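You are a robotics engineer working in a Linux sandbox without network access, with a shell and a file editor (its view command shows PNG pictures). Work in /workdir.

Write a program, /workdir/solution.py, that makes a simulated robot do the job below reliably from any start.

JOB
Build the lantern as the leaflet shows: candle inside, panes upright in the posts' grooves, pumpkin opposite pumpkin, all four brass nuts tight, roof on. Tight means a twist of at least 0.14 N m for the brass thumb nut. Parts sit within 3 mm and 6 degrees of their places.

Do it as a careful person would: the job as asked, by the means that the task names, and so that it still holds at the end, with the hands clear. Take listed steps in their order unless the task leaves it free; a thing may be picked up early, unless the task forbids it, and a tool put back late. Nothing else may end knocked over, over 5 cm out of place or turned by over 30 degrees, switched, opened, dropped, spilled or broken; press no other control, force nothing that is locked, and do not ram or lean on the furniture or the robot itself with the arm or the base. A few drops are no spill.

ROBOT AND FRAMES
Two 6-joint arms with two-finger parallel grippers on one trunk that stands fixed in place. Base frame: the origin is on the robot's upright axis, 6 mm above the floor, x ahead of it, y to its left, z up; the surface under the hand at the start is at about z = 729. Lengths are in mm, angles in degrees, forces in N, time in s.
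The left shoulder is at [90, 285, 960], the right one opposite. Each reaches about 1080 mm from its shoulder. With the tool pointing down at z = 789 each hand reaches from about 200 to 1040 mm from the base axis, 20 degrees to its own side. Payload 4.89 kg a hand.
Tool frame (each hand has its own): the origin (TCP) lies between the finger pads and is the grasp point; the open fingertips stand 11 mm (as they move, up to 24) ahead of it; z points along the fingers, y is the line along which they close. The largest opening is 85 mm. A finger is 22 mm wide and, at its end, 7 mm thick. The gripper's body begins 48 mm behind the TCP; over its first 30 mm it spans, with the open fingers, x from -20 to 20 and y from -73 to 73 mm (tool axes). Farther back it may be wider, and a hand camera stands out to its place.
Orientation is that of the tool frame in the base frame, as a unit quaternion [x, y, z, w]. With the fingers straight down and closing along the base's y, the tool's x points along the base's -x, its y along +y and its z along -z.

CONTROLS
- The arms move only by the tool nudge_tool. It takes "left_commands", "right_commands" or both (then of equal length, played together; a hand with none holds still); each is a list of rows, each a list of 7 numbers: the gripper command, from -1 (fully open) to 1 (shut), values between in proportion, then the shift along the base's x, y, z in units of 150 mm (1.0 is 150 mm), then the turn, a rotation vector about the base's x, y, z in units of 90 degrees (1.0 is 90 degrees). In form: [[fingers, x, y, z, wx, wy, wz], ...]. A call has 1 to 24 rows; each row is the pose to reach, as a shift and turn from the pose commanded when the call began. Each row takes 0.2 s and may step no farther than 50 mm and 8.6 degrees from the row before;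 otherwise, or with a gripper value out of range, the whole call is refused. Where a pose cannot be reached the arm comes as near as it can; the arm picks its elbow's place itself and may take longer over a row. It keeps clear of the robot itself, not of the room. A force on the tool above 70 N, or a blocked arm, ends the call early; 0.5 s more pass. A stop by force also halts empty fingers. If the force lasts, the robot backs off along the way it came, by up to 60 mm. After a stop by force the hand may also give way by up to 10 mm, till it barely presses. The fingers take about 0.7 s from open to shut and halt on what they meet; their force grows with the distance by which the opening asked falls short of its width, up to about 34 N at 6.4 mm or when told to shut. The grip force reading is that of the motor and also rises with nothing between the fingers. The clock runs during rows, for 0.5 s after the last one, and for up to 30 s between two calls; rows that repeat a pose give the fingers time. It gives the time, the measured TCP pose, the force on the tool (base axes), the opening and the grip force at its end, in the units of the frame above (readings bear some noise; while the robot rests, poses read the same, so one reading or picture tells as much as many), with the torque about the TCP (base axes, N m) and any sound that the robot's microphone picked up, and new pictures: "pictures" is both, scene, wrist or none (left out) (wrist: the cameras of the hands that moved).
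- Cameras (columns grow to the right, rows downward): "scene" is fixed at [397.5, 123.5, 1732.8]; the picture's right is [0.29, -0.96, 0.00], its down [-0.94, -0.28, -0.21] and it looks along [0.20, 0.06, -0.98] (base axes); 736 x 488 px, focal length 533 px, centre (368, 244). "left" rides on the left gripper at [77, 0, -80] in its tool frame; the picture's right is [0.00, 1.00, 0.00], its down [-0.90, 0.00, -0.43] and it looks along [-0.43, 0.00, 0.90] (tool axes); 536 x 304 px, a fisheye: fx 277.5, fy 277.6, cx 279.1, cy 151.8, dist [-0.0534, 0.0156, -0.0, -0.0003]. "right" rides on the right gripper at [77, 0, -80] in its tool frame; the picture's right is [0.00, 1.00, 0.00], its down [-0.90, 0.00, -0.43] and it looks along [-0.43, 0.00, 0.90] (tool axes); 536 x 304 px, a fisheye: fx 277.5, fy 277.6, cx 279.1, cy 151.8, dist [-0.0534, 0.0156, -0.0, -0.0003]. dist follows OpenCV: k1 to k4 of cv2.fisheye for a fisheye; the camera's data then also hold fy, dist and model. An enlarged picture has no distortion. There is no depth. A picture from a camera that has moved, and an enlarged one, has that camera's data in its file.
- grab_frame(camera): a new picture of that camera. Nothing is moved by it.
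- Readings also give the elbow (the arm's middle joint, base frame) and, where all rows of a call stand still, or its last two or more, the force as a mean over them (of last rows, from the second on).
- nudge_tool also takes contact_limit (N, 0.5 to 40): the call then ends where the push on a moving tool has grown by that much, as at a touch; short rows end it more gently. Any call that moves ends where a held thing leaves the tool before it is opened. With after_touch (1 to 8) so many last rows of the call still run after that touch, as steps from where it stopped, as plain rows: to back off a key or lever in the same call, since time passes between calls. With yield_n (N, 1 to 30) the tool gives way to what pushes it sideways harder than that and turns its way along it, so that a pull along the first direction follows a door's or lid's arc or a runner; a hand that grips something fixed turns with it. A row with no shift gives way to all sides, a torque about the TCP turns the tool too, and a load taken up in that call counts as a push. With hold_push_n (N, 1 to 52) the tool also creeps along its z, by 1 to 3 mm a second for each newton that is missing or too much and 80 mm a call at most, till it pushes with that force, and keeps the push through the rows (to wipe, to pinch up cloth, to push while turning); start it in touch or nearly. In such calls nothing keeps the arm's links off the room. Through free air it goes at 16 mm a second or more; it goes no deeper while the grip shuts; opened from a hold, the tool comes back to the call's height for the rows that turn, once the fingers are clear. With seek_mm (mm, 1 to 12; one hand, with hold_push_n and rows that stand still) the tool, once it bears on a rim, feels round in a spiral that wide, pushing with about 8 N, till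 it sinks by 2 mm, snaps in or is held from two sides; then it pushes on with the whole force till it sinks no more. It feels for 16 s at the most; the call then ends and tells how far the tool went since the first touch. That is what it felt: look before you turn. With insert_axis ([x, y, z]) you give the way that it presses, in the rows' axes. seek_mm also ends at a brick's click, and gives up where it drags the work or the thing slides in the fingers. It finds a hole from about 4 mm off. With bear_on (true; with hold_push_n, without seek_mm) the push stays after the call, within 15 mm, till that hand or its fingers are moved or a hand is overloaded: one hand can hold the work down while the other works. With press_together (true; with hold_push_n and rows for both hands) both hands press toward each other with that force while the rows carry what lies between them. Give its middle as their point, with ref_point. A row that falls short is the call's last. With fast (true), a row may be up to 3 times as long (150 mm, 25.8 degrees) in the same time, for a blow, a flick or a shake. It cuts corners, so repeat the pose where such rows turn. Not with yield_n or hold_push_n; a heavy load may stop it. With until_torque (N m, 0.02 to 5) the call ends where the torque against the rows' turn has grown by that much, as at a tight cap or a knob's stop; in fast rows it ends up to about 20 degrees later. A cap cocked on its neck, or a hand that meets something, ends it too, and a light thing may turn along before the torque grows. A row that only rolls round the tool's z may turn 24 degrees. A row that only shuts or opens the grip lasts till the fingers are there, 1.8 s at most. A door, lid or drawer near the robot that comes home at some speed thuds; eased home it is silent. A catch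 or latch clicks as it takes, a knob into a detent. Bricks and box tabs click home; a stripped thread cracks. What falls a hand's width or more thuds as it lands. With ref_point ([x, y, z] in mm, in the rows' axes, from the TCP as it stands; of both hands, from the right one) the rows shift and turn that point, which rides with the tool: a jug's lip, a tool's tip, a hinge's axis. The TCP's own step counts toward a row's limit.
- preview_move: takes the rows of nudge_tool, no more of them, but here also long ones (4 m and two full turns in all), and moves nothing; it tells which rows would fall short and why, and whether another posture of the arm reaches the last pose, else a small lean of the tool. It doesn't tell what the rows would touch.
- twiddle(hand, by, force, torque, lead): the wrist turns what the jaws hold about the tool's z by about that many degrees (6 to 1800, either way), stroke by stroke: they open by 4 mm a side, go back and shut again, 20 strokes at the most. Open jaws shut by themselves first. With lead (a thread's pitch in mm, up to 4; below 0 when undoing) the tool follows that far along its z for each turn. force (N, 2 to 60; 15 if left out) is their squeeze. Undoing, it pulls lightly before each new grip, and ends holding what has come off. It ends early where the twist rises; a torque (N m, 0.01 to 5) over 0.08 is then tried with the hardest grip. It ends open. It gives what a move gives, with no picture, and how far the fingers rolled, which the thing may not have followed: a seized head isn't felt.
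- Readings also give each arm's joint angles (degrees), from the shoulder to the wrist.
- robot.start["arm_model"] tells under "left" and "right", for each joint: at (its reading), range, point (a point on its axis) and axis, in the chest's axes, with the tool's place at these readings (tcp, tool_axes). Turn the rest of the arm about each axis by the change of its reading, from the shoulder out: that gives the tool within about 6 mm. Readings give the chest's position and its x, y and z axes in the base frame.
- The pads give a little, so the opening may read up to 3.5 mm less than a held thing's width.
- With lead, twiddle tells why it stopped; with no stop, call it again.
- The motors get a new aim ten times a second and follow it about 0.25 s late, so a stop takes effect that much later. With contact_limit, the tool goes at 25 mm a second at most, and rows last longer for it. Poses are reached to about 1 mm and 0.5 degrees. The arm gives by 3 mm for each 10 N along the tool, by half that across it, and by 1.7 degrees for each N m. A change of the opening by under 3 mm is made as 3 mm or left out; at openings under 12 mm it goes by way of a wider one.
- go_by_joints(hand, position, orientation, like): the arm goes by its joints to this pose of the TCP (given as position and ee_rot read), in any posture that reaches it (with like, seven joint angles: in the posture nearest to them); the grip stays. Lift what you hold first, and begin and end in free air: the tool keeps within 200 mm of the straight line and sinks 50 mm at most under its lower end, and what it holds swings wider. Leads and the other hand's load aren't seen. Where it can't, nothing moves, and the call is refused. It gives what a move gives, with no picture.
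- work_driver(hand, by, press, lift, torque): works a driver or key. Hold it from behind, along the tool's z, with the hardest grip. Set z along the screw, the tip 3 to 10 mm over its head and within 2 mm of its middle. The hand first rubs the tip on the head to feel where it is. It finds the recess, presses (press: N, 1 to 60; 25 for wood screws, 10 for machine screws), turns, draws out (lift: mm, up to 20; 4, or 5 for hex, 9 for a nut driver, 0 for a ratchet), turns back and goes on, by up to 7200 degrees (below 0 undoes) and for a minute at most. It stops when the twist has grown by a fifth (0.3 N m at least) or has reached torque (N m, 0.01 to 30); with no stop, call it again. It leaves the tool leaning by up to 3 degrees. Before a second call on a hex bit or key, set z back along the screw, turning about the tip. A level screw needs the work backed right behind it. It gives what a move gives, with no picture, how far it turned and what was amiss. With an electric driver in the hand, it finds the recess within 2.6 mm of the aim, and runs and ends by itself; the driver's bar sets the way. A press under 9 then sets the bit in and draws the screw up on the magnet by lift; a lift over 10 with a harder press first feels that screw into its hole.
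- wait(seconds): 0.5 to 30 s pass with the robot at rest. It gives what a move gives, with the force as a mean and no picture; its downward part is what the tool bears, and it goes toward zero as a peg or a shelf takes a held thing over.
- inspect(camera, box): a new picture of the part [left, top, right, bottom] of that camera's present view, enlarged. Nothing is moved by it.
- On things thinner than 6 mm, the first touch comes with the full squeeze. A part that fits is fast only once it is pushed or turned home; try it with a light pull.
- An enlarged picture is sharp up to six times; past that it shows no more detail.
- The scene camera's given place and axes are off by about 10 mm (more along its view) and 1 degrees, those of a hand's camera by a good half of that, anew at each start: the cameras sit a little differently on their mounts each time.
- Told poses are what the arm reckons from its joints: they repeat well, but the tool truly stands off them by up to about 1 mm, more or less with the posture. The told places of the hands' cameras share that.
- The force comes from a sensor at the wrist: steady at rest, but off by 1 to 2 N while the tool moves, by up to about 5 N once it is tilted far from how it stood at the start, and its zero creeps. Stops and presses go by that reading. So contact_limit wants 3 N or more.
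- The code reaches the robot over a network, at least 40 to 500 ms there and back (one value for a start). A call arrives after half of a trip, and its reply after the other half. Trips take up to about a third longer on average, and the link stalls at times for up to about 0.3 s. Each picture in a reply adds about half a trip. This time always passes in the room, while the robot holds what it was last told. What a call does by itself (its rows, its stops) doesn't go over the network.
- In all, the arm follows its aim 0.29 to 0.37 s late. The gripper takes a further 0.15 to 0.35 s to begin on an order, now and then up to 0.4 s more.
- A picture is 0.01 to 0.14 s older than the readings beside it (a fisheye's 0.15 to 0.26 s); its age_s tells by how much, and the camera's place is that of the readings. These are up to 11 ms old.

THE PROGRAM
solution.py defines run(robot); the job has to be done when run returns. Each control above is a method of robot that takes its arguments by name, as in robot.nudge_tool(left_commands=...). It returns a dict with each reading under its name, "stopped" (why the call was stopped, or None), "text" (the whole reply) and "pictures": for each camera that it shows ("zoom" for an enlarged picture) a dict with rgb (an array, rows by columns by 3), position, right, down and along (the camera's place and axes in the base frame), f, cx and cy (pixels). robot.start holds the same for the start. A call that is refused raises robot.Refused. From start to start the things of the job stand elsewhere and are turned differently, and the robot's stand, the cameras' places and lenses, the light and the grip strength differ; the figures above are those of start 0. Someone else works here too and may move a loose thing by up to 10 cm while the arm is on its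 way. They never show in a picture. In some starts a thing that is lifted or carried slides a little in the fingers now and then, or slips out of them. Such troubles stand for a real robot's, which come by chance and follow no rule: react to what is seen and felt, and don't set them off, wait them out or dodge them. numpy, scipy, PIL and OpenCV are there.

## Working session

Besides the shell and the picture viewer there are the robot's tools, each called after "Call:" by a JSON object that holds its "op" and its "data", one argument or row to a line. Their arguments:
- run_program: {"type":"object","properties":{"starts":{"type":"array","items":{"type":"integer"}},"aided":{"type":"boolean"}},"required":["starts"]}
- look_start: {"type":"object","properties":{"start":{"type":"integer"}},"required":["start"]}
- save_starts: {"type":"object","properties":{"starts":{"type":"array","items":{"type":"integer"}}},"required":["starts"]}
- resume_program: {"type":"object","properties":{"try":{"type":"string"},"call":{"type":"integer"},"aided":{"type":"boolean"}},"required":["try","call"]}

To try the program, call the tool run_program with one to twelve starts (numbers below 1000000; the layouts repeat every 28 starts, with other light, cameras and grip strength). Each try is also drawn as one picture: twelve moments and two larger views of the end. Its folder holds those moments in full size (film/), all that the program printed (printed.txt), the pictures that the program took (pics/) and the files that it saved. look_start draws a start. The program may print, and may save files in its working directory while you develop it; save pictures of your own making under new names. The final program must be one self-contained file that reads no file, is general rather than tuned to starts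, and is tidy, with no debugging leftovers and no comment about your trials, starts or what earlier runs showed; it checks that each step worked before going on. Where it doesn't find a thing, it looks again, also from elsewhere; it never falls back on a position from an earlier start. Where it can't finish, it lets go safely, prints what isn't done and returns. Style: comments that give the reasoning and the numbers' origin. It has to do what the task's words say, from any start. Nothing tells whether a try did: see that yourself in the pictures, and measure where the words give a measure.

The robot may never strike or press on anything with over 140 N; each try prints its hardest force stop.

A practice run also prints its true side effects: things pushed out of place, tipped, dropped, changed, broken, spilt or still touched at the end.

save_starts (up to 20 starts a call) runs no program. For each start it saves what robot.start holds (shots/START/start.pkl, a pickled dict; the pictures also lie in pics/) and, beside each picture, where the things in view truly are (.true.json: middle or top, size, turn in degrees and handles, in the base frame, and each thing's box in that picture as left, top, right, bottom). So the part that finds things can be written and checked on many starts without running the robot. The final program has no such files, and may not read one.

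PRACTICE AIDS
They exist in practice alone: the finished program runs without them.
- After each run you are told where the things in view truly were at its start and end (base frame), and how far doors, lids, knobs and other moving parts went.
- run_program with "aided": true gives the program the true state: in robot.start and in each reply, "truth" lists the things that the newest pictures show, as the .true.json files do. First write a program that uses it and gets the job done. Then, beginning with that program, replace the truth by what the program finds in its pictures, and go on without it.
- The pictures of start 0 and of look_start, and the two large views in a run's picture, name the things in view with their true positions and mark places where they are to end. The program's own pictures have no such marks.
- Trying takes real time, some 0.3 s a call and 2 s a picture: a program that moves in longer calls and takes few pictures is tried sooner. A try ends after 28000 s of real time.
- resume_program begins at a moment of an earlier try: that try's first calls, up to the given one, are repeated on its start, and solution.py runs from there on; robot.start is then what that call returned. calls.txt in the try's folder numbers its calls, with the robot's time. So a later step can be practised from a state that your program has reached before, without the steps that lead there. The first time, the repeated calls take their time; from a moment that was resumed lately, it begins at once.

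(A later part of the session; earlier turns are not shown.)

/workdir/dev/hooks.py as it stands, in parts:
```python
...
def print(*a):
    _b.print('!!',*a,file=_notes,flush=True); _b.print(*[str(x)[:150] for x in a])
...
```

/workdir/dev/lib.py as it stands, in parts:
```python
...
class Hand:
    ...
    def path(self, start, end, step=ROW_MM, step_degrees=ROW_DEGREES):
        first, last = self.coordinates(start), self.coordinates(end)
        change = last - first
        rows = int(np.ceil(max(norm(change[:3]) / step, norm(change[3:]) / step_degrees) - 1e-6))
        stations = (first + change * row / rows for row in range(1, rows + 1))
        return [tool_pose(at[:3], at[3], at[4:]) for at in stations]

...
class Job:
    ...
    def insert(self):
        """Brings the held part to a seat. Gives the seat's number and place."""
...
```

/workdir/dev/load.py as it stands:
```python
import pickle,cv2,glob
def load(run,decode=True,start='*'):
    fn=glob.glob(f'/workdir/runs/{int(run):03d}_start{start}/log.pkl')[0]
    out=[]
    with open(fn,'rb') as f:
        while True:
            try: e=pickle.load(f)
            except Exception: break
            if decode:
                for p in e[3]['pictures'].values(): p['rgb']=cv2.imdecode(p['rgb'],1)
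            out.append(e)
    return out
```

```bash
cd /workdir && python3 dev/digest.py 23 40; python3 dev/digest.py 23 52; cat dev/show.py dev/calls.py dev/util.py tmp/lq.py
```

```text
== 023_start40
 leaflet.50 lantern?.32 lantern?.88 cal13 leaflet.59
79 candle?.85/.81 DROP !!the candle has slipped out.
120 candle?.80/.83t90 stop14(y-116 l0>l90) ag.60(-0.06 -0.14) v1
137 candle?.80/.77t90 stop4(y90 l35>l100) v0
155 candle?.82/.81 ag.55(-0.65 0.48) v-1 sits.70/0.29
177 post?.92/.64 DROP !!the post has slipped out.
216 post?.89/.88 v-0 ok
239 post?.80/.97 stop4(y78 l15>l91) v0
258 post?.94/.79 v3 v3 v3 v3 v3 v3 v0 ok
314 post?.86/.82 v3 v3 v3 v-0 ok
354 post?.94/.77 DROP !!the post has slipped out.
393 post?.95/.77 L0.59 v3 v3 v3 v3 v3 v3 v3 v3 v3 v0 ok
459 pumpkin?.96/.50 DROP !!the pumpkin pane has slipped out.
497 pumpkin?.54/.27 pumpkin?.47/.24 pumpkin?.81/.80 ag.44(0.18 0.31) !!the pumpkin pane is not as it was seen.
560 pumpkin?.46/.32 pumpkin?.45/.25 pumpkin?.80/.85 ag.41(0.02 0.67) !!the pumpkin pane is not as it was seen.
623 pumpkin?.49/.24 pumpkin?.51/.22 pumpkin?.79/.80 ag.51(0.22 0.50) !!the jaws read 7.5 mm, which is not the pumpkin pane.
692 pumpkin?.45/.90 ANY.68t179 !!the jaws read 7.5 mm, which is not the pumpkin pane.
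732 pumpkin?.40/.00 ANY.54t97 pumpkin?.43/.16 ANY.60t101 stop45(y11 l21>l90) ag.48(-0.35 0.23) !!the pumpkin pane is not as it was seen.
801 pumpkin?.41/.00 ANY.52t85 pumpkin?.35/.00 ANY.50t96 pumpkin?.68/.25 ANY.75t3 v-0 ok
870 pumpkin?.71/.71t90 ANY.41t90 pumpkin?.45/.01 ANY.52t93 pumpkin?.39/.05 ANY.75t87 stop113(y-80 l10>l90) !!the hand touched something on its way to the pumpkin pane.
946 pumpkin?.66/.70t90 ANY.39t93 pumpkin?.66/.12t90 ANY.39t90 pumpkin?.46/.23 pumpkin?.44/.01 ANY.60t86 pumpkin?.61/.71t90 ANY.39t118 pumpkin?.42/.75 ANY.70t94 stop23(y10 l1>l90) ag.56(1.07 0.05) TURN(q0.55|q0.68 8.95 0.09 -0.12) v-2
1062 pumpkin?.82/.75t90 stop7(y-90 l35>l105) v1
1080 pumpkin?.44/.01 ANY.29t162 pumpkin?.79/.77t90 stop7(y-90 l35>l105) v1
1132 pumpkin?.28/.00 ANY.00t0 pumpkin?.81/.78t90 stop7(y90 l35>l105) v1
1183 pumpkin?.34/.00 ANY.26t154 pumpkin?.82/.71t90 stop7(y-90 l35>l105) v1
1236 pumpkin?.89/.83 v-0 ok
1256 leaf?.80/.95 ag.54(0.51 -0.83) DROP !!the leaf pane has slipped out.
1296 leaf?.93/.40 v-0 ok
1316 leaf?.35/.66 ANY.70t115 stop4(y-83 l35>l95) v0
1341 leaf?.27/.01 ANY.00t0 leaf?.33/.15 ANY.77t90 stop16(y180 l0>l90) TURN(q0.71|q0.75 1.77 0.02 -0.01) v0
1397 leaf?.86/.84t90 stop7(y90 l35>l105) v1
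1414 leaf?.28/.01 ANY.26t0 leaf?.84/.83t90 stop7(y90 l35>l105) v1
1466 leaf?.88/.46 DROP !!the leaf pane has slipped out.
1505 leaf?.88/.04t90 leaf?.88/.07t90 ANY.69t90 stop7(y90 l35>l105) v1
1558 leaf?.30/.04 ANY.32t91 leaf?.20/.60 ANY.65t90 stop7(y90 l35>l105) v1
1613 leaf?.31/.00 ANY.32t175 leaf?.29/.77 ANY.60t89 !!the leaf pane cannot be gripped where it is.
1678 leaf?.84/.84t90 stop7(y-90 l35>l105) v1
1699 leaf?.92/.22 leaf?.64/.31 leaf?.29/.06t90 ANY.59t0 leaf?.50/.00 leaf?.71/.19 leaf?.29/.06t90 ANY.71t180 v0 ok
1802 frame?.95/.93 v1 ok
1824 nut?.84/.84 stop4(y-25 l15>l91) v1
1840 nut?.90/.84 DROP !!the nut has slipped out.
1882 nut?.89/.81 v0 ok
1904 nut?.88/.85 DROP !!the nut has slipped out.
1946 nut?.89/.87 v0 !!the left hand did not arrive: the arm fell short. TURN(q0.34|q0.35 5.06 0.01 -0.41)
1993 nut?.45/.94t145 ANY.53t128 nut?.44/.94t145 ANY.54t128 nut?.83/.88 lan.13(2.23 -6.54 0.15) lan.19(11.59 -5.13 8.70) leaflet.41 lantern?.76 v0 ok
2085 nut?.47/.95t145 ANY.65t128 stop16(y-95 l35>l90) v1
2110 nut?.77/.92t88 ANY.73t85 stop4(y-90 l20>l102) v1
2137 nut?.91/.85 v0 ok
2161 nut?.65/.83t88 ANY.60t85 nut?.63/.84t88 ANY.58t86 nut?.43/.00t88 nut?.30/.93t145 nut?.63/.82t88 ANY.69t85 stop4(y-131 l20>l102) v1
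2262 nut?.83/.90 DROP !!the nut has slipped out.
2303 nut?.81/.87 v-0 !!the left hand did not arrive: the arm fell short. TURN(q0.34|q0.86 -32.37 0.65 -1.04)
2355 nut?.24/.00t145 ANY.13t12 nut?.23/.00t145 ANY.13t161 nut?.41/.00t88 nut?.45/.00t88 ANY.00t0 nut?.29/.00t58 nut?.34/.60t88 !!the left hand did not arrive: the arm fell short.
2469 nut?.18/.00t145 ANY.15t12 nut?.25/.00t145 ANY.12t11 nut?.44/.00t88 nut?.39/.04t88 ANY.00t0 nut?.26/.00t58 nut?.31/.00t88 !!the left hand did not arrive: the arm fell short.
2581 nut?.23/.00t145 ANY.00t0 nut?.22/.00t145 ANY.00t0 nut?.31/.00t88 nut?.41/.12t88 ANY.00t0 nut?.40/.00t88 nut?.27/.00t58 nut?.25/.00t88 ANY.00t0 nut?.31/.73t128 nut?.26/.00t128 nut?.14/.00t145 nut?.31/.00t145 nut?.35/.01t88 !!no nut is to be seen.
2736 nut?.23/.00t145 ANY.15t157 nut?.21/.00t145 nut?.34/.94t145 !!the left hand did not arrive: the arm fell short.
2800 nut?.21/.00t145 ANY.00t0 nut?.22/.00t145 ANY.12t155 nut?.33/.00t88 !!the left hand did not arrive: the arm fell short.
2868 nut?.19/.00t145 ANY.00t0 nut?.19/.00t145 ANY.00t0 nut?.32/.00t88 !!the left hand did not arrive: the arm fell short.
2936 nut?.24/.00t145 ANY.13t151 nut?.16/.00t88 ANY.16t156 nut?.41/.00t88 nut?.37/.00t88 ANY.00t0 nut?.27/.00t58 nut?.35/.00t128 !!the left hand did not arrive: the arm fell short.
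3048 nut?.21/.00t145 ANY.15t155 nut?.21/.00t145 nut?.31/.82t128 nut?.36/.13t88 ANY.00t0 nut?.36/.00t145 nut?.25/.00t88 ANY.00t0 nut?.27/.00t58 nut?.34/.52t88 nut?.38/.95t128 nut?.27/.01t128 nut?.14/.00t58 nut?.34/.00t145 !!no nut is to be seen. twists
== 023_start52
 leaflet.53 lantern?.89 cal13 leaflet.64
77 candle?.85/.83 DROP !!the candle has slipped out.
118 candle?.85/.82 v4 v-0 sits.62/0.20
148 post?.90/.77 ag.88(-1.29 0.89) DROP !!the post has slipped out.
189 post?.93/.98 stop4(y113 l15>l91) v-0
206 post?.95/.91 v110 v-0 ok
237 post?.91/.75 v2 v3 v-0 ok
271 post?.88/.74 stop4(y-105 l15>l91) v0
291 post?.96/.79 v3 v-0 ok
317 post?.89/.95t90 stop5(y105 l35>l105) v-1
337 post?.91/.84 DROP !!the post has slipped out.
377 post?.92/.77 v96 v3 v3 v3 v3 v3 v3 v3 v-0 ok
442 pumpkin?.94/.76 DROP !!the pumpkin pane has slipped out.
482 pumpkin?.37/.23 ANY.24t177 pumpkin?.34/.23 ANY.23t174 pumpkin?.68/.65 ANY.70t3 ag.67(-0.15 0.35) !!the jaws read 8.0 mm, which is not the pumpkin pane.
566 pumpkin?.35/.23 ANY.20t176 pumpkin?.36/.53 ANY.23t177 pumpkin?.69/.66 ANY.68t3 !!the jaws read 7.7 mm, which is not the pumpkin pane.
648 pumpkin?.37/.53 ANY.25t176 pumpkin?.35/.53 ANY.22t176 pumpkin?.72/.66 ANY.68t3 !!the jaws read 7.7 mm, which is not the pumpkin pane.
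729 pumpkin?.37/.53 ANY.22t176 pumpkin?.35/.23 ANY.23t177 pumpkin?.70/.66 ANY.78t3 !!the jaws read 7.7 mm, which is not the pumpkin pane.
810 pumpkin?.36/.53 ANY.28t174 pumpkin?.35/.52 ANY.23t177 pumpkin?.66/.66 ANY.80t3 !!the jaws read 8.0 mm, which is not the pumpkin pane.
891 pumpkin?.36/.23 ANY.23t5 pumpkin?.32/.23 ANY.22t175 pumpkin?.65/.66 ANY.72t3 !!the jaws read 8.0 mm, which is not the pumpkin pane.
973 pumpkin?.35/.23 ANY.23t176 pumpkin?.40/.53 ANY.25t177 pumpkin?.73/.65 !!the hand touched something on its way to the pumpkin pane.
1044 pumpkin?.66/.47t90 ANY.44t106 pumpkin?.67/.47t90 ANY.44t108 pumpkin?.71/.65 ANY.84t3 lan.33(0.10 0.62 -0.45) lan.32(0.10 0.62 -0.45) leaflet.46 lantern?.17 lantern?.78 v-0 ok
1145 pumpkin?.12/.00 pumpkin?.43/.39t90 ANY.50t92 pumpkin?.38/.53 ANY.23t177 pumpkin?.63/.21 ANY.26t0 pumpkin?.33/.48t90 ANY.33t90 pumpkin?.37/.36 ANY.32t0 pumpkin?.47/.36 ANY.28t0 pumpkin?.34/.15 ANY.34t0 pumpkin?.43/.41t90 ANY.41t105 pumpkin?.43/.29 ANY.63t107 stop7(y4 l20>l104) ag.59(0.28 0.24) L0.38 v-3
1314 pumpkin?.33/.68 ANY.68t90 stop7(y-89 l35>l105) v0
1338 pumpkin?.30/.68 ANY.73t90 stop7(y-90 l35>l106) v1
1365 pumpkin?.20/.68 ANY.00t0 pumpkin?.82/.75t90 stop7(y90 l35>l105) v1
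1417 pumpkin?.25/.68 ANY.60t90 pumpkin?.81/.75t90 stop7(y90 l35>l105) v1 twists
"""show.py run start scale cols calls... : pictures with the logged fits"""
import sys,os; sys.path.insert(0,'/workdir/dev')
from util import *
SH={s.name:s for s in (BASE,POST,PUMPKIN,LEAF,CANDLE,FRAME,ROOF,NUT,RACK)}; SH['lantern']=BASE
def fits(run,start):
    fn=glob.glob(f'/workdir/runs/{int(run):03d}_start{start}/fits.pkl'); out=[]
    if fn:
        with open(fn[0],'rb') as f:
            while f.peek(1): out.append(pickle.load(f))
    return out
if __name__=='__main__':
    run,start,scale,cols=sys.argv[1:5]; V={v.n:v for v in logviews(run,start)}; F={f[0]:f for f in fits(run,start)}; ims=[]
    for a in sys.argv[5:]:
        n=abs(int(a)); v=V[n]; im=v.picture['rgb'][...,::-1].copy()
        if n in F and int(a)>0:
            _,name,before,place,q,err=F[n]; v.hand.mount_error=err; im=draw(v,[Thing(SH[name],place)])
        cv2.putText(im,str(n),(5,25),0,.8,(0,0,255),2); ims.append(im)
    cv2.imwrite('/workdir/tmp/m1.png',montage(ims,int(cols),float(scale)))
"""calls.py run start from to"""
import sys; sys.path.insert(0,'/workdir/dev')
from util import *
L=load(sys.argv[1],False,sys.argv[2])
for n,name,kw,r,_ in L[int(sys.argv[3]):int(sys.argv[4])+1]:
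    if 'left_position' not in r: print(n,name); continue
    h='right' if 'right_commands' in kw else 'left'
    e=(Rotation.from_quat(r[h+'_ee_rot'])*Rotation.from_rotvec([0,180,0],degrees=True).inv()).as_euler('zyx',degrees=True)
    print(n,len(kw.get(h+'_commands',[])),'c'*('contact_limit' in kw)+'t'*('until_torque' in kw),*r[h+'_position'],'|',*e.round(1),'|F',*r[h+'_ft_force'],'|T',*r[h+'_ft_torque'],'|w',r[h+'_width'],r[h+'_grasp_force'],(r['stopped'] or '')[11:62].replace('(left hand)',''),*(r[h+'_joint angles'] if len(sys.argv)>5 else []))
import sys,json,pickle,glob; sys.path.insert(0,'/workdir/dev')
from load import load
from montage import montage
import lib
from lib import *
np.set_printoptions(precision=2,suppress=True,linewidth=190)
NAMES={'lantern base':BASE,'grooved post':POST,'pumpkin pane':PUMPKIN,'leaf pane':LEAF,'battery candle':CANDLE,'lantern frame':FRAME,'lantern roof':ROOF,'brass thumb nut':NUT}
def thing(t):
    s=NAMES[t['name']]; return Thing(s,pose(*t['centre'][:2],t['foot_top_z'][0],t['yaw']+22.5*(s is NUT)))
def truth(s):
    seen={}
    for c in ['scene','left','right']:
        for t in json.load(open(f'/workdir/shots/{s%28}/pics/000_{c}.true.json'))['things']: seen[(t['name'],tuple(t['centre']))]=t
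    T=[thing(t) for t in seen.values()]
    P=[t for t in T if t.shape in PANES]
    T.append(Thing(RACK,pose(*(np.mean([p.place[:3,3] for p in P],0)-[0,0,6]),yaw_of(P[0].place))))
    return T
class Fake:
    def __init__(s,start): s.start=start
def logviews(run,start,tags=None):
    L=load(run,True,start); r=Fake(L[0][3]); H={h:Hand(r,h,None) for h in('left','right')}; out=[]
    for n,name,kw,rep,tag in L[1:]:
        if 'left_position' in rep:
            for h in H.values(): h.reading=rep
        if name in('inspect','grab_frame') and kw['camera']!='scene':
            v=H[kw['camera']].view(list(rep['pictures'].values())[0]); v.n=n; v.tag=tag
            if tags is None or tag in tags: out.append(v)
    return out
def startviews(s):
    st=pickle.load(open(f'/workdir/shots/{s}/start.pkl','rb'))
    return [View(st['pictures'][h],Hand(Fake(st),h,None)) for h in('left','right')]
def draw(v,things,im=None,col=(255,0,0),blockers=()):
    im=v.picture['rgb'][...,::-1].copy() if im is None else im
    eye=v.camera[:3,3]
    for t in things:
        P=apply(t.place,t.shape.edges(apply(inv(t.place),eye))[0]); ok=~t.hides(P,eye)&~v.gripper.hides(P,eye)
        for b in blockers: ok&=~b.hides(P,eye)
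        for u in v.pixels(P[ok]):
            if abs(u).max()<2000: cv2.circle(im,tuple(int(round(a*16)) for a in u),13,col,-1,cv2.LINE_AA,4)
    return im
import sys; sys.path.insert(0,'/workdir/dev')
from util import *
from show import fits,SH
def states(run,start):
    S={}
    with open(f'/workdir/runs/{run:03d}_start{start}/states.pkl','rb') as f:
        while f.peek(1): n,s=pickle.load(f); S[n]=s
    return S
if __name__=='__main__':
  ims=[]
  for start,n in ((17,673),(10,683),(6,954)):
    S=states(20,start); st=S[max(k for k in S if k<n)]; sh=Shape('lantern')
    for p in((BASE,pose()),*[(SH[a],b) for a,b in st['built']]): sh.include(*p)
    v={v.n:v for v in logviews(20,start)}[n]; F=fits(20,start); f=[f for f in F if f[0]==n][0]; g=[f for f in F if f[0]==n-1][0]; v.hand.mount_error=f[5]
    t=Thing(sh,f[3]); P,T=v.visible_edges(t,[Thing(SH[g[1]],g[3])]); px,nm=v.outline(t.place,P,T); o,tr=v.nearest_edges(px,nm,3); met=(tr>.1)*np.exp(-(o/1.5)**2)
    im=v.picture['rgb'][...,::-1].copy()
    for u,m in zip(px,met): cv2.circle(im,tuple(int(a) for a in u.round()),1,(0,255,0) if m>.5 else (0,0,255),-1)
    ims.append(im)
  cv2.imwrite('tmp/m1.png',montage(ims,3,1))
```

```bash
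cd /workdir && grep -n "pumpkin pane?" runs/023_start52/notes.txt | head -5; grep -n "pumpkin pane?" runs/023_start40/notes.txt | head -5; sed -n '/^482 /,/^566 /p' runs/023_start52/notes.txt | cut -c1-200; python3 dev/digest.py 23 29 | cut -c1-400 | head -8;  python3 dev/digest.py 23 37 | cut -c1-400 | head -30
```

```text
139:444 pumpkin pane? 0.94 0.76 [803.57 603.18 750.88 0.00 0.00 80.61] 0.00
146:484 pumpkin pane? 0.37 0.23 [665.15 -54.48 750.66 0.00 0.00 -5.65] 0.00
148:517 pumpkin pane? 0.34 0.23 [664.83 -53.85 750.66 0.00 0.00 -6.20] 0.00
150:525 pumpkin pane? 0.68 0.65 [757.35 610.81 750.86 0.00 0.00 80.61] 0.00
157:568 pumpkin pane? 0.35 0.23 [664.09 -54.14 750.67 0.00 0.00 -6.70] 0.00
158:461 pumpkin pane? 0.96 0.50 [673.11 375.81 748.31 0.00 0.00 -79.58] 0.00
165:500 pumpkin pane? 0.54 0.27 [588.51 -313.63 736.24 0.00 0.00 -87.41] 0.00
166:528 pumpkin pane? 0.47 0.24 [603.24 -311.78 744.69 0.00 0.00 75.18] 0.00
167:531 pumpkin pane? 0.81 0.80 [626.60 366.78 748.29 0.00 0.00 -79.58] 0.00
172:563 pumpkin pane? 0.46 0.32 [594.40 -313.13 741.62 0.00 0.00 -87.45] 0.00
482 checkpoint
484 pumpkin pane? 0.37 0.23 [665.15 -54.48 750.66 0.00 0.00 -5.65] 0.00
490   anyhow 0.24 [688.19 -52.74 800.79 -119.74 134.12 -5.07] 176.77
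517 pumpkin pane? 0.34 0.23 [664.83 -53.85 750.66 0.00 0.00 -6.20] 0.00
523   anyhow 0.23 [687.70 -61.54 794.98 131.01 -120.26 8.24] 174.34
525 pumpkin pane? 0.68 0.65 [757.35 610.81 750.86 0.00 0.00 80.61] 0.00
531   anyhow 0.70 [760.86 610.46 751.53 -2.01 -1.95 80.49] 2.58
531   cost 0.00
534   again 0.67 [-0.15 0.35 -0.12 0.02 -0.01 0.08]
540   gripped 8.00 [-0.22 0.47 -0.24 -0.13 -0.02 0.01] [-0.51 0.40 0.16]
!! Setback: the jaws read 8.0 mm, which is not the pumpkin pane.
566 checkpoint
== 023_start29
 leaflet.59 lantern?.89 cal13 leaflet.62
77 candle?.84/.79 DROP !!the candle has slipped out.
118 !!the left hand did not arrive: the arm fell short.
144 candle?.81/.16t90 candle?.83/.17t90 candle?.45/.19t90 ANY.00t0 candle?.37/.05t90 ANY.00t0 candle?.82/.14t90 candle?.48/.18t90 ANY.00t0 candle?.42/.06t90 ANY.00t0 candle?.35/.01t90 ANY.00t0 candle?.15/.10t90 ANY.00t0 candle?.83/.14t90 candle?.14/.08 ANY.00t0 candle?.41/.01t90 ANY.00t0 candle?.45/.19t90 ANY.00t0 candle?.67/.01t90 ANY.00t0 candle?.34/.08t90 ANY.00t0 candle?.18/.18t90 ANY.00t0 !!n
359 candle?.82/.17t90 candle?.83/.16t90 candle?.45/.05t90 ANY.00t0 candle?.38/.04t90 ANY.00t0 candle?.82/.14t90 candle?.32/.06t90 ANY.00t90 candle?.45/.38t90 ANY.00t0 candle?.39/.07t90 ANY.00t0 candle?.41/.07t90 ANY.00t0 candle?.83/.14t90 candle?.11/.07 ANY.00t0 candle?.41/.01t90 ANY.00t0 candle?.47/.29t90 ANY.00t0 candle?.26/.04t90 ANY.00t0 candle?.12/.00t90 candle?.19/.10t90 ANY.00t0 !!no candle
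568 candle?.81/.14t90 candle?.81/.16t90 candle?.44/.30t90 ANY.00t0 candle?.37/.05t90 ANY.00t0 candle?.81/.13t90 candle?.28/.24t90 ANY.00t90 candle?.45/.28t90 ANY.00t0 candle?.42/.06t90 ANY.00t0 candle?.29/.03t90 ANY.00t0 candle?.83/.14t90 candle?.10/.04t90 ANY.00t0 candle?.41/.00t90 ANY.00t0 candle?.43/.24t90 ANY.00t0 candle?.46/.04t90 ANY.00t0 candle?.24/.18t90 ANY.00t0 candle?.10/.01t90 !!no can
777 candle?.83/.14t90 candle?.83/.15t90 candle?.45/.29t90 ANY.00t0 candle?.43/.10t90 ANY.00t0 candle?.83/.15t90 candle?.46/.18t90 ANY.00t0 candle?.42/.06t90 ANY.00t0 candle?.28/.02t90 ANY.00t0 candle?.19/.12t90 ANY.00t0 candle?.82/.14t90 candle?.11/.05t90 ANY.00t0 candle?.42/.00t90 ANY.00t0 candle?.44/.22t90 ANY.00t0 candle?.40/.00t90 ANY.00t0 candle?.33/.00t90 candle?.10/.00 !!no candle is to be 
== 023_start37
 leaflet.60 lantern?.89 cal13 leaflet.62
77 candle?.83/.75 DROP !!the candle has slipped out.
117 candle?.78/.76t90 stop5(y-185 l35>l100) v0
135 candle?.83/.78 v-1 ok
155 post?.87/.71 DROP !!the post has slipped out.
194 post?.92/.70 v-0 ok
218 post?.87/.88 v3 v3 v-0 ok
254 post?.88/.84 v3 v-0 ok
285 post?.88/.68 DROP !!the post has slipped out.
324 post?.85/.74 v-0 ok
347 pumpkin?.97/.91 DROP !!the pumpkin pane has slipped out.
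388 pumpkin?.92/.84 v-0 ok
409 pumpkin?.93/.77 v-0 ok
429 leaf?.92/.68 DROP !!the leaf pane has slipped out.
468 leaf?.93/.68 v-0 ok
490 leaf?.40/.29 ANY.34t158 leaf?.42/.29 ANY.38t22 leaf?.32/.29 ANY.21t167 leaf?.44/.03 leaf?.37/.09 ANY.25t26 leaf?.35/.60 ANY.44t28 leaf?.44/.07t90 ANY.26t166 leaf?.43/.25 leaf?.38/.11 ANY.38t157 leaf?.32/.05 ANY.20t168 leaf?.31/.04t90 ANY.00t90 leaf?.45/.03 !!no leaf pane is to be seen.
677 leaf?.39/.14 ANY.35t158 leaf?.43/.38 ANY.33t158 leaf?.30/.05 ANY.26t25 leaf?.46/.00t90 ANY.00t90 leaf?.41/.05 ANY.27t158 leaf?.35/.21 ANY.40t152 leaf?.40/.07t90 ANY.23t14 leaf?.41/.21 leaf?.39/.29 ANY.38t158 leaf?.37/.28 ANY.20t0 leaf?.40/.05t90 ANY.17t39 leaf?.42/.00 !!no leaf pane is to be seen.
868 leaf?.40/.44 ANY.35t22 leaf?.41/.29 ANY.33t158 leaf?.32/.05 ANY.24t167 leaf?.43/.00t90 ANY.29t123 leaf?.48/.06 ANY.31t132 leaf?.39/.20 ANY.36t27 leaf?.36/.08t90 ANY.24t14 leaf?.38/.00 leaf?.38/.26 ANY.38t26 leaf?.36/.05 ANY.21t24 leaf?.26/.03t90 ANY.14t147 leaf?.42/.23 !!no leaf pane is to be seen.
1059 leaf?.39/.13 ANY.36t22 leaf?.39/.05 ANY.25t154 leaf?.44/.28 ANY.36t22 leaf?.38/.20 leaf?.39/.10 ANY.27t146 leaf?.44/.55 ANY.32t156 leaf?.39/.14t90 ANY.23t13 leaf?.44/.25 leaf?.40/.29 ANY.37t154 leaf?.40/.05t90 ANY.15t134 leaf?.44/.28 !!no leaf pane is to be seen.
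1238 leaf?.42/.29 ANY.33t22 leaf?.41/.15 ANY.34t158 leaf?.31/.05 ANY.25t50 leaf?.43/.00t90 ANY.28t122 leaf?.39/.12 ANY.26t21 leaf?.36/.28 ANY.44t153 leaf?.51/.07t90 ANY.25t14 leaf?.33/.23 leaf?.39/.29 ANY.32t112 leaf?.35/.13 ANY.21t11 leaf?.31/.05t90 ANY.19t139 leaf?.41/.23 !!no leaf pane is to be seen.
1429 leaf?.37/.29 ANY.37t155 leaf?.36/.30 ANY.36t22 leaf?.32/.12 ANY.20t164 leaf?.43/.25 leaf?.38/.06 ANY.26t124 leaf?.42/.55 ANY.41t153 leaf?.51/.07t90 ANY.24t14 leaf?.37/.00 leaf?.31/.26 ANY.35t158 leaf?.31/.05 ANY.22t155 leaf?.38/.05t90 ANY.11t157 leaf?.43/.28 !!no leaf pane is to be seen.
1616 leaf?.37/.38 ANY.34t22 leaf?.33/.05 ANY.20t12 leaf?.40/.38 ANY.32t158 leaf?.37/.00 leaf?.33/.05 ANY.29t49 leaf?.36/.55 ANY.44t153 leaf?.39/.06t90 ANY.24t167 leaf?.42/.03 leaf?.33/.28 ANY.39t154 leaf?.41/.66 ANY.31t0 leaf?.39/.01t90 ANY.14t40 leaf?.42/.22 !!no leaf pane is to be seen.
1803 leaf?.34/.11 ANY.27t131 leaf?.40/.29 ANY.35t22 leaf?.33/.05 ANY.32t34 leaf?.36/.00 leaf?.37/.05 ANY.39t31 leaf?.35/.26 ANY.41t152 leaf?.54/.07t90 ANY.25t14 leaf?.38/.00 leaf?.44/.29 ANY.36t157 leaf?.41/.67 ANY.36t0 leaf?.37/.04t90 ANY.28t153 leaf?.41/.28 !!no leaf pane is to be seen.
1990 leaf?.32/.05 ANY.26t25 leaf?.39/.33 ANY.34t22 leaf?.33/.05 ANY.25t50 leaf?.44/.28 leaf?.40/.10 ANY.27t132 leaf?.35/.16 ANY.37t25 leaf?.43/.07t90 ANY.23t165 leaf?.39/.00 leaf?.42/.29 ANY.38t154 leaf?.32/.05 ANY.21t13 leaf?.38/.04t90 ANY.16t44 leaf?.44/.23 !!no leaf pane is to be seen.
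2177 leaf?.39/.38 ANY.42t127 leaf?.31/.11 ANY.27t46 leaf?.45/.28 ANY.36t21 leaf?.36/.00 leaf?.40/.06 ANY.40t148 leaf?.32/.55 ANY.35t27 leaf?.46/.08t90 ANY.26t13 leaf?.33/.21 leaf?.41/.29 ANY.40t65 leaf?.31/.03t90 ANY.16t140 leaf?.43/.23 !!no leaf pane is to be seen.
2356 leaf?.44/.29 ANY.39t114 leaf?.42/.29 ANY.35t158 leaf?.38/.05 ANY.24t25 leaf?.42/.25 leaf?.41/.06 ANY.28t111 leaf?.45/.60 ANY.37t25 leaf?.53/.07t90 ANY.25t166 leaf?.42/.25 leaf?.33/.28 ANY.37t23 leaf?.37/.05t90 ANY.18t149 leaf?.43/.26 !!no leaf pane is to be seen.
2535 leaf?.43/.28 ANY.35t25 leaf?.41/.30 ANY.34t159 leaf?.41/.05 ANY.25t22 leaf?.42/.25 leaf?.34/.06 ANY.19t21 leaf?.33/.35 ANY.40t27 leaf?.49/.08t90 ANY.25t13 leaf?.41/.25 leaf?.40/.29 ANY.39t23 leaf?.35/.05 ANY.21t12 leaf?.29/.03t90 ANY.21t29 leaf?.45/.25 !!no leaf pane is to be seen. twists
```

```bash
cd /workdir && python3 dev/show.py 23 52 0.6 4 -484 -525 -527 -529 -531 534 -1046 -1050; python3 dev/calls.py 23 52 444 458
```

```text
444 inspect
445 12  803.7 603.7 924.1 | 80.7 -0.2 -0.0 |F -0.8 0.5 0.5 |T -0.06 -0.11 0.02 |w 15.4 0.0 
446 6 c 803.5 602.8 871.5 | 80.6 -0.2 -0.0 |F -0.4 0.8 0.4 |T -0.11 -0.05 0.03 |w 15.4 0.0 
447 inspect
448 4 c 803.2 603.9 834.4 | 80.6 -0.2 -0.0 |F -0.5 0.5 0.4 |T -0.08 -0.07 0.03 |w 15.4 0.1 
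449 2  803.1 604.2 831.3 | 80.6 -0.2 -0.0 |F -0.9 0.5 0.7 |T -0.07 -0.12 0.03 |w 15.4 0.0 
450 3  803.0 603.1 832.0 | 80.6 -0.2 -0.0 |F -0.7 0.5 0.5 |T -0.07 -0.09 0.03 |w 15.4 0.1 
451 3  802.9 603.2 831.3 | 80.6 -0.2 -0.0 |F -0.6 0.6 0.4 |T -0.07 -0.06 0.04 |w 3.8 16.9 
452 4  804.0 602.9 856.7 | 80.6 -0.2 -0.0 |F -0.5 0.7 -0.3 |T -0.1 -0.05 0.02 |w 3.8 16.0 
453 5  803.0 603.0 980.5 | 80.6 -0.2 -0.0 |F -0.5 0.7 -0.3 |T -0.1 -0.06 0.02 |w 3.8 16.5 
454 5  731.8 624.7 981.3 | 80.6 -0.2 -0.0 |F -0.6 0.7 0.2 |T -0.08 -0.07 0.02 |w 25.0 0.1 
455 3  731.9 624.6 981.2 | 80.6 -0.2 -0.0 |F -0.4 0.5 0.3 |T -0.06 -0.05 0.02 |w 0.0 16.7 
456 24  787.3 485.8 980.6 | -89.8 0.1 -0.1 |F -0.7 0.9 0.0 |T -0.12 -0.1 0.03 |w 0.0 16.0 
457 3  789.6 480.2 980.5 | -96.8 0.1 0.1 |F -0.7 0.9 0.0 |T -0.13 -0.08 0.02 |w 0.0 16.6 
458 3  789.5 480.3 980.6 | -96.8 0.1 0.1 |F -0.5 0.8 0.0 |T -0.11 -0.05 0.03 |w 10.9 0.1 
```

View /workdir/tmp/m1.png

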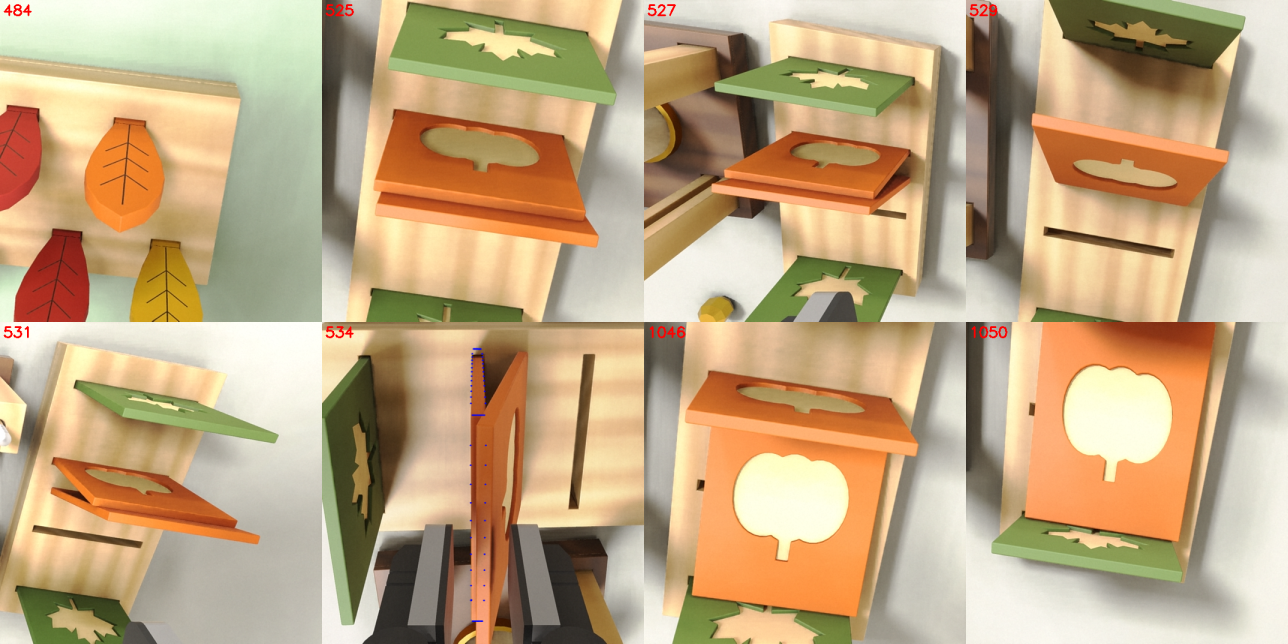

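```bash
cd /workdir && python3 dev/calls.py 23 40 1956 1972 j; echo; python3 dev/calls.py 23 40 2314 2328 j; echo; grep -n "fell short" -B2 runs/023_start40/notes.txt | cut -c1-150 | head -30; grep -n "fell short" -B2 runs/023_start29/notes.txt | cut -c1-150
```

```text
1956 6  498.0 -10.6 925.2 | 94.5 0.0 0.2 |F 0.3 -0.4 -0.5 |T 0.02 0.09 -0.02 |w 19.5 32.1  31.9 21.5 0.0 97.2 118.6 90.1 126.3
1957 24  632.9 122.9 925.0 | -81.4 -0.2 0.0 |F -0.5 -0.5 -0.3 |T 0.02 -0.02 -0.01 |w 19.5 31.7  15.4 25.2 0.0 91.7 117.1 90.0 -65.9
1958 14  699.7 189.0 925.6 | -169.0 0.1 -0.2 |F 0.3 -0.3 0.4 |T 0.0 0.11 -0.02 |w 19.5 32.2  8.4 29.6 0.0 84.7 114.2 89.7 -160.7
1959 inspect
1960 inspect
1961 3  700.5 189.8 898.3 | -169.2 0.2 -0.2 |F 0.3 0.0 0.4 |T -0.04 0.11 -0.01 |w 19.5 31.7  8.3 31.3 0.0 86.5 117.7 89.7 -160.9
1962 13 c 700.7 189.4 889.9 | -169.2 0.2 -0.1 |F 0.7 -1.0 1.3 |T 0.09 0.15 -0.01 |w 19.5 31.8 row 12 : the force on the tool changed b 8.4 31.9 0.0 86.9 118.6 89.8 -160.8
1963 24  700.3 189.8 889.6 | 8.1 0.0 -0.0 |F -0.9 0.6 -0.3 |T -0.1 -0.07 -0.24 |w 19.5 31.5  8.4 31.8 0.0 87.1 118.9 90.0 16.5
1964 24  700.6 190.3 889.8 | 167.3 0.4 -0.2 |F -2.2 -2.0 0.9 |T -0.17 0.11 -0.18 |w 20.1 32.0  8.2 31.9 0.0 86.8 118.4 89.7 175.5
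1965 13  498.1 -9.7 924.8 | 94.1 0.2 0.1 |F 0.6 1.0 -0.8 |T -0.19 0.16 -0.02 |w 20.1 31.5  31.8 21.5 0.0 97.1 118.4 89.9 125.9
1966 inspect
1967 17 c 498.5 -9.7 770.6 | 94.1 0.2 0.1 |F -0.7 0.4 0.8 |T -0.12 -0.04 0.01 |w 20.1 32.2 row 17 : the force on the tool changed b 31.8 34.8 0.0 104.1 138.7 89.9 125.9
1968 3  498.5 -9.8 770.9 | 94.1 0.2 0.1 |F -0.6 0.7 1.2 |T -0.17 -0.03 0.0 |w 30.9 0.1  31.8 34.8 0.0 104.1 138.7 89.9 125.9
1969 9  498.5 -9.5 943.3 | 94.1 0.2 0.1 |F 0.1 0.3 0.1 |T -0.08 0.07 -0.03 |w 30.9 0.0  31.8 20.4 0.0 95.8 115.9 89.9 125.9
1970 17  380.3 473.6 1027.8 | 0.0 0.1 -0.0 |F -0.1 -0.1 -0.1 |T -0.04 0.02 -0.02 |w 85.2 0.1  -33.9 -26.5 0.0 126.9 100.3 90.0 -33.9
1971 grab_frame
1972 6  392.3 293.8 1027.7 | 0.1 0.1 0.1 |F -0.3 0.7 -0.3 |T -0.14 0.03 -0.01 |w 85.2 0.1  -1.3 -21.0 0.0 123.8 102.7 90.1 -1.2

2314 4  451.8 277.7 795.3 | 91.5 0.2 -0.1 |F 0.6 -0.9 0.7 |T 0.06 0.13 -0.05 |w 19.5 32.3  1.2 12.9 0.0 136.3 149.0 89.9 92.6
2315 6  451.9 277.7 924.8 | 91.5 0.2 -0.1 |F 0.0 0.7 0.0 |T -0.17 0.03 -0.04 |w 19.5 31.4  1.2 -4.2 0.0 127.7 123.3 89.9 92.6
2316 24  660.5 177.2 924.7 | -83.2 -0.3 0.0 |F -0.1 0.8 0.6 |T -0.19 0.04 -0.04 |w 19.5 32.2  10.1 25.5 0.0 91.4 117.2 90.1 -73.1
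2317 15  774.7 127.7 924.5 | -170.4 -0.0 -0.1 |F -0.5 0.4 0.3 |T -0.13 -0.03 -0.03 |w 19.5 32.0  12.2 41.9 0.0 64.3 106.3 89.9 -158.2
2318 inspect
2319 inspect
2320 3  774.8 127.9 898.0 | -170.4 -0.0 -0.1 |F 0.0 0.0 0.9 |T -0.08 0.06 -0.02 |w 19.5 32.0  12.2 43.1 0.0 66.3 109.4 89.9 -158.2
2321 3  774.9 127.9 897.8 | -170.4 -0.0 -0.1 |F 0.2 0.3 0.7 |T -0.12 0.09 -0.03 |w 19.5 31.7  12.2 43.1 0.0 66.3 109.4 89.9 -158.2
2322 3  774.9 127.0 898.4 | -170.4 -0.0 -0.1 |F 0.4 0.5 0.1 |T -0.15 0.11 -0.02 |w 19.5 31.5  12.3 43.2 0.0 66.1 109.3 89.9 -158.1
2323 3  774.9 127.0 898.1 | -170.4 -0.0 -0.1 |F 0.3 0.4 0.4 |T -0.13 0.1 -0.03 |w 19.5 31.8  12.3 43.2 0.0 66.1 109.3 89.9 -158.1
2324 13 c 775.1 127.1 889.4 | -170.4 -0.0 -0.1 |F 0.4 1.1 1.0 |T -0.22 0.1 -0.02 |w 19.5 32.0 row 13 : the force on the tool changed b 12.3 43.6 0.0 66.7 110.4 89.9 -158.1
2325 24  775.1 127.2 889.4 | 172.4 0.0 -0.1 |F 0.5 0.7 0.4 |T -0.17 0.13 0.0 |w 19.5 32.0  12.2 43.6 0.0 66.7 110.4 89.9 -175.3
2326 24  591.8 209.1 924.8 | -33.7 -0.0 0.1 |F 0.6 0.0 -4.7 |T -0.12 0.08 -0.04 |w 19.5 32.2  8.1 16.3 0.0 104.5 120.9 90.0 -25.6
2327 18  452.4 276.5 925.7 | 91.5 -0.0 -0.2 |F 0.9 -0.8 -3.4 |T -0.06 0.18 -0.08 |w 19.5 31.2  1.3 -4.3 0.0 127.7 123.4 89.8 92.6
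2328 inspect

448-1960   guides [0.59 0.12]
449-1962   lowered [0.00 0.00] [0.43 -0.45] 0.28 [0.07 0.14 -0.21]
450:!! Setback: the left hand did not arrive: the arm fell short.
--
527-2319   guides [0.48 -0.00]
528-2324   lowered [0.00 0.00] [0.15 -0.39] -0.12 [0.09 0.09 0.09]
529:!! Setback: the left hand did not arrive: the arm fell short.
--
539-2439 nut? 0.29 0.00 [431.77 267.27 748.63 -1.25 59.55 43.20] 58.00
540-2442 nut? 0.34 0.60 [670.72 -302.72 752.64 -58.59 73.19 60.67] 88.00
541:!! Setback: the left hand did not arrive: the arm fell short.
--
550-2553 nut? 0.26 0.00 [432.23 267.29 748.65 -1.02 59.53 42.80] 58.00
551-2555 nut? 0.31 0.00 [588.83 -270.24 752.12 76.07 52.06 -52.14] 88.00
552:!! Setback: the left hand did not arrive: the arm fell short.
--
574-2770 nut? 0.21 0.00 [534.91 244.62 761.27 -117.57 109.98 47.52] 145.00
575-2773 nut? 0.34 0.94 [661.16 -298.45 769.12 56.82 133.41 -0.45] 145.00
576:!! Setback: the left hand did not arrive: the arm fell short.
--
581-2840   anyhow 0.12 [556.82 217.87 768.60 -69.35 139.13 0.30] 155.46
582-2842 nut? 0.33 0.00 [588.86 -270.15 752.13 76.12 52.00 -52.22] 88.00
583:!! Setback: the left hand did not arrive: the arm fell short.
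--
588-2908   anyhow 0.00 [531.12 264.10 742.27 0.00 0.00 0.00] 0.00
589-2910 nut? 0.32 0.00 [589.02 -270.12 752.13 76.12 52.00 -52.22] 88.00
590:!! Setback: the left hand did not arrive: the arm fell short.
--
599-3020 nut? 0.27 0.00 [431.81 267.23 748.64 -0.77 59.50 42.37] 58.00
600-3022 nut? 0.35 0.00 [585.45 -288.50 758.76 -64.06 122.25 51.68] 128.00
11-!! Setback: the candle has slipped out.
12-118 checkpoint
13:!! Setback: the left hand did not arrive: the arm fell short.
```

```bash
cd /workdir && python3 dev/calls.py 23 40 2440 2446 j; echo; python3 dev/calls.py 23 29 116 121 j; python3 - <<'E'
import sys; sys.path.insert(0,'dev')
from load import load
L=load(23,False,29)
print(L[119][2]); print(L[119][3]['text'][:700]); print(L[0][3]['arm_model']['left']['point'][0], L[0][3]['chest position'])
E
```

```text
2440 8  359.5 449.8 1107.7 | -0.1 -0.1 -0.2 |F 0.6 -0.2 1.3 |T -0.03 0.12 -0.03 |w 85.2 0.1  -32.3 -31.5 0.0 117.5 86.0 89.8 -32.4
2441 15  611.7 -273.6 961.8 | -0.1 0.0 0.0 |F 0.8 0.7 0.6 |T -0.06 0.15 -0.01 |w 85.2 0.2  1.3 13.8 0.0 101.7 115.5 90.0 1.3
2442 inspect
2443 14  358.1 -598.5 1107.1 | -0.1 -0.1 0.2 |F 1.0 0.4 0.0 |T -0.03 0.18 -0.01 |w 85.2 0.0  -53.8 -23.8 0.0 113.7 89.9 89.8 -53.7
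2444 22  552.9 -246.8 1106.0 | 0.0 -0.1 0.1 |F -0.1 1.1 1.1 |T -0.23 0.03 -0.02 |w 85.2 0.1  44.3 60.5 0.0 2.4 62.9 90.1 44.2
2445 3  553.0 -246.6 1106.2 | 0.0 -0.1 0.1 |F 0.1 0.7 0.9 |T -0.17 0.05 -0.02 |w 85.2 0.1  44.2 60.4 0.0 2.5 62.9 90.1 44.2
2446 21  379.2 471.5 1026.0 | 0.0 0.0 -0.0 |F 0.4 0.0 0.9 |T -0.08 0.1 -0.02 |w 85.2 0.0  -33.6 -26.7 0.0 127.2 100.5 90.0 -33.7

116 grab_frame
117 5  699.0 -122.7 1020.7 | -0.1 -0.2 0.1 |F -0.4 -0.3 0.6 |T 0.02 -0.08 0.01 |w 84.7 0.0  31.2 52.6 0.0 31.0 83.8 90.2 31.1
118 grab_frame
119 17  698.7 -122.3 1093.1 | -0.1 -0.3 -0.0 |F 0.1 -0.6 0.0 |T 0.1 -0.02 -0.01 |w 84.7 0.1  31.2 61.2 0.0 3.1 64.6 90.2 31.1
120 3  698.2 -121.9 1093.1 | -0.1 -0.3 -0.0 |F -0.6 -0.7 0.4 |T 0.11 -0.1 -0.01 |w 84.7 0.1  31.2 61.2 0.0 3.0 64.5 90.2 31.1
121 17  419.1 377.2 1020.9 | -0.1 -0.2 0.1 |F 0.6 0.1 -0.1 |T -0.03 0.08 0.01 |w 84.7 0.0  -15.0 -20.0 0.0 124.3 104.6 90.0 -15.1
{'left_commands': [[-1.0, 0.0, 0.0, 0.26666666666666666, 5.920241216419608e-40, -9.547767308468915e-24, -7.894919286223336e-17], [-1.0, 0.0, 0.0, 0.5333333333333333, 5.920241216419608e-40, -9.547767308468915e-24, -7.894919286223336e-17], [-1.0, -0.15104716646071212, 0.2546556520914094, 0.5333333333333333, 6.3149239641809155e-40, -9.547767308468915e-24, -8.421247238638224e-17], [-1.0, -0.30209433292142424, 0.5093113041828188, 0.5333333333333333, 6.709606711942222e-40, -9.547767308468915e-24, -8.947575191053114e-17], [-1.0, -0.4531414993821363, 0.7639669562742283, 0.5333333333333333, 7.1042894597035295e-40, -9.547767308468915e-24, -9.473903143468002e-17], [-1.0, -0.6041886658428485, 1.0186226083656376, 0.5333333333333333, 7.498972207464836e-40, -9.547767308468915e-24, -1.0000231095882893e-16], [-1.0, -0.7552358323035605, 1.2732782604570467, 0.5333333333333333, 7.893654955226144e-40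, -9.547767308468915e-24, -1.052655904829778e-16], [-1.0, -0.9062829987642727, 1.5279339125484566, 0.5333333333333333, 8.288337702987451e-40, -9.547767308468915e-24, -1.1052887000712669e-16], [-1.0, -1.0573301652249847, 1.7825895646398657, 0.5333333333333333, 8.68302045074876e-40, -9.547767308468915e-24, -1.157921495312756e-16], [-1.0, -1.208377331685697, 2.037245216731275, 0.5333333333333333, 9.077703198510066e-40, -9.547767308468915e-24, -1.2105542905542446e-16], [-1.0, -1.359424498146409, 2.291900868822685, 0.5333333333333333, 9.472385946271372e-40, -9.547767308468915e-24, -1.2631870857957337e-16], [-1.0, -1.510471664607121, 2.5465565209140935, 0.5333333333333333, 9.867068694032679e-40, -9.547767308468915e-24, -1.3158198810372225e-16], [-1.0, -1.6615188310678333, 2.8012121730055037, 0.5333333333333333, 1.0261751441793986e-39, -9.547767308468915e-24, -1.3684526762787116e-16], [-1.0, -1.8125659975285453, 3.055867825096913, 0.5333333333333333, 1.0656434189555295e-39, -9.547767308468915e-24, -1.4210854715202004e-16], [-1.0, -1.963613163989257, 3.310523477188322, 0.5333333333333333, 1.1051116937316601e-39, -9.547767308468915e-24, -1.4737182667616892e-16], [-1.0, -2.1146603304499694, 3.5651791292797315, 0.5333333333333333, 1.1445799685077909e-39, -9.547767308468915e-24, -1.5263510620031783e-16], [-1.0, -2.265707496910682, 3.819834781371141, 0.5333333333333333, 1.1840482432839216e-39, -9.547767308468915e-24, -1.5789838572446671e-16]]}
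clock: 161.8
left_position: [698.7, -122.3, 1093.1]
left_ee_rot: [0.001, 1.0, 0.0, 0.003]
left_ft_force: [0.1, -0.6, 0.0]
left_ft_torque: [0.1, -0.02, -0.01]
left_width: 84.7
left_grasp_force: 0.1
left_joint angles: [31.2, 61.2, 0.0, 3.1, 64.6, 90.2, 31.1]
left_elbow: [375.1, 221.0, 1165.1]
left hand out of reach, approached as far as the arm can: row 2 (row 2: joint 3 at its end (1 is at the shoulder); short by 7.0 mm and 0.0 degrees)
right_position: [360.3, -599.9, 1099.9]
right_ee_rot: [0.0, 1.0, 0.0, 0.0]
right_ft_force: [-0.3, 0.3, 0.0]
right_ft_torque: [-0.04, -0.04, 0.0]
right_width: 85.2
right_grasp_force: 0.0
right_joint angles: [-53.4, -23.4, 0.0, 114.6, 91.1, 90.0, -53.4]
right_el
[60.0, 420.0, 0.0] [0.0, -0.0, 960.0]
```

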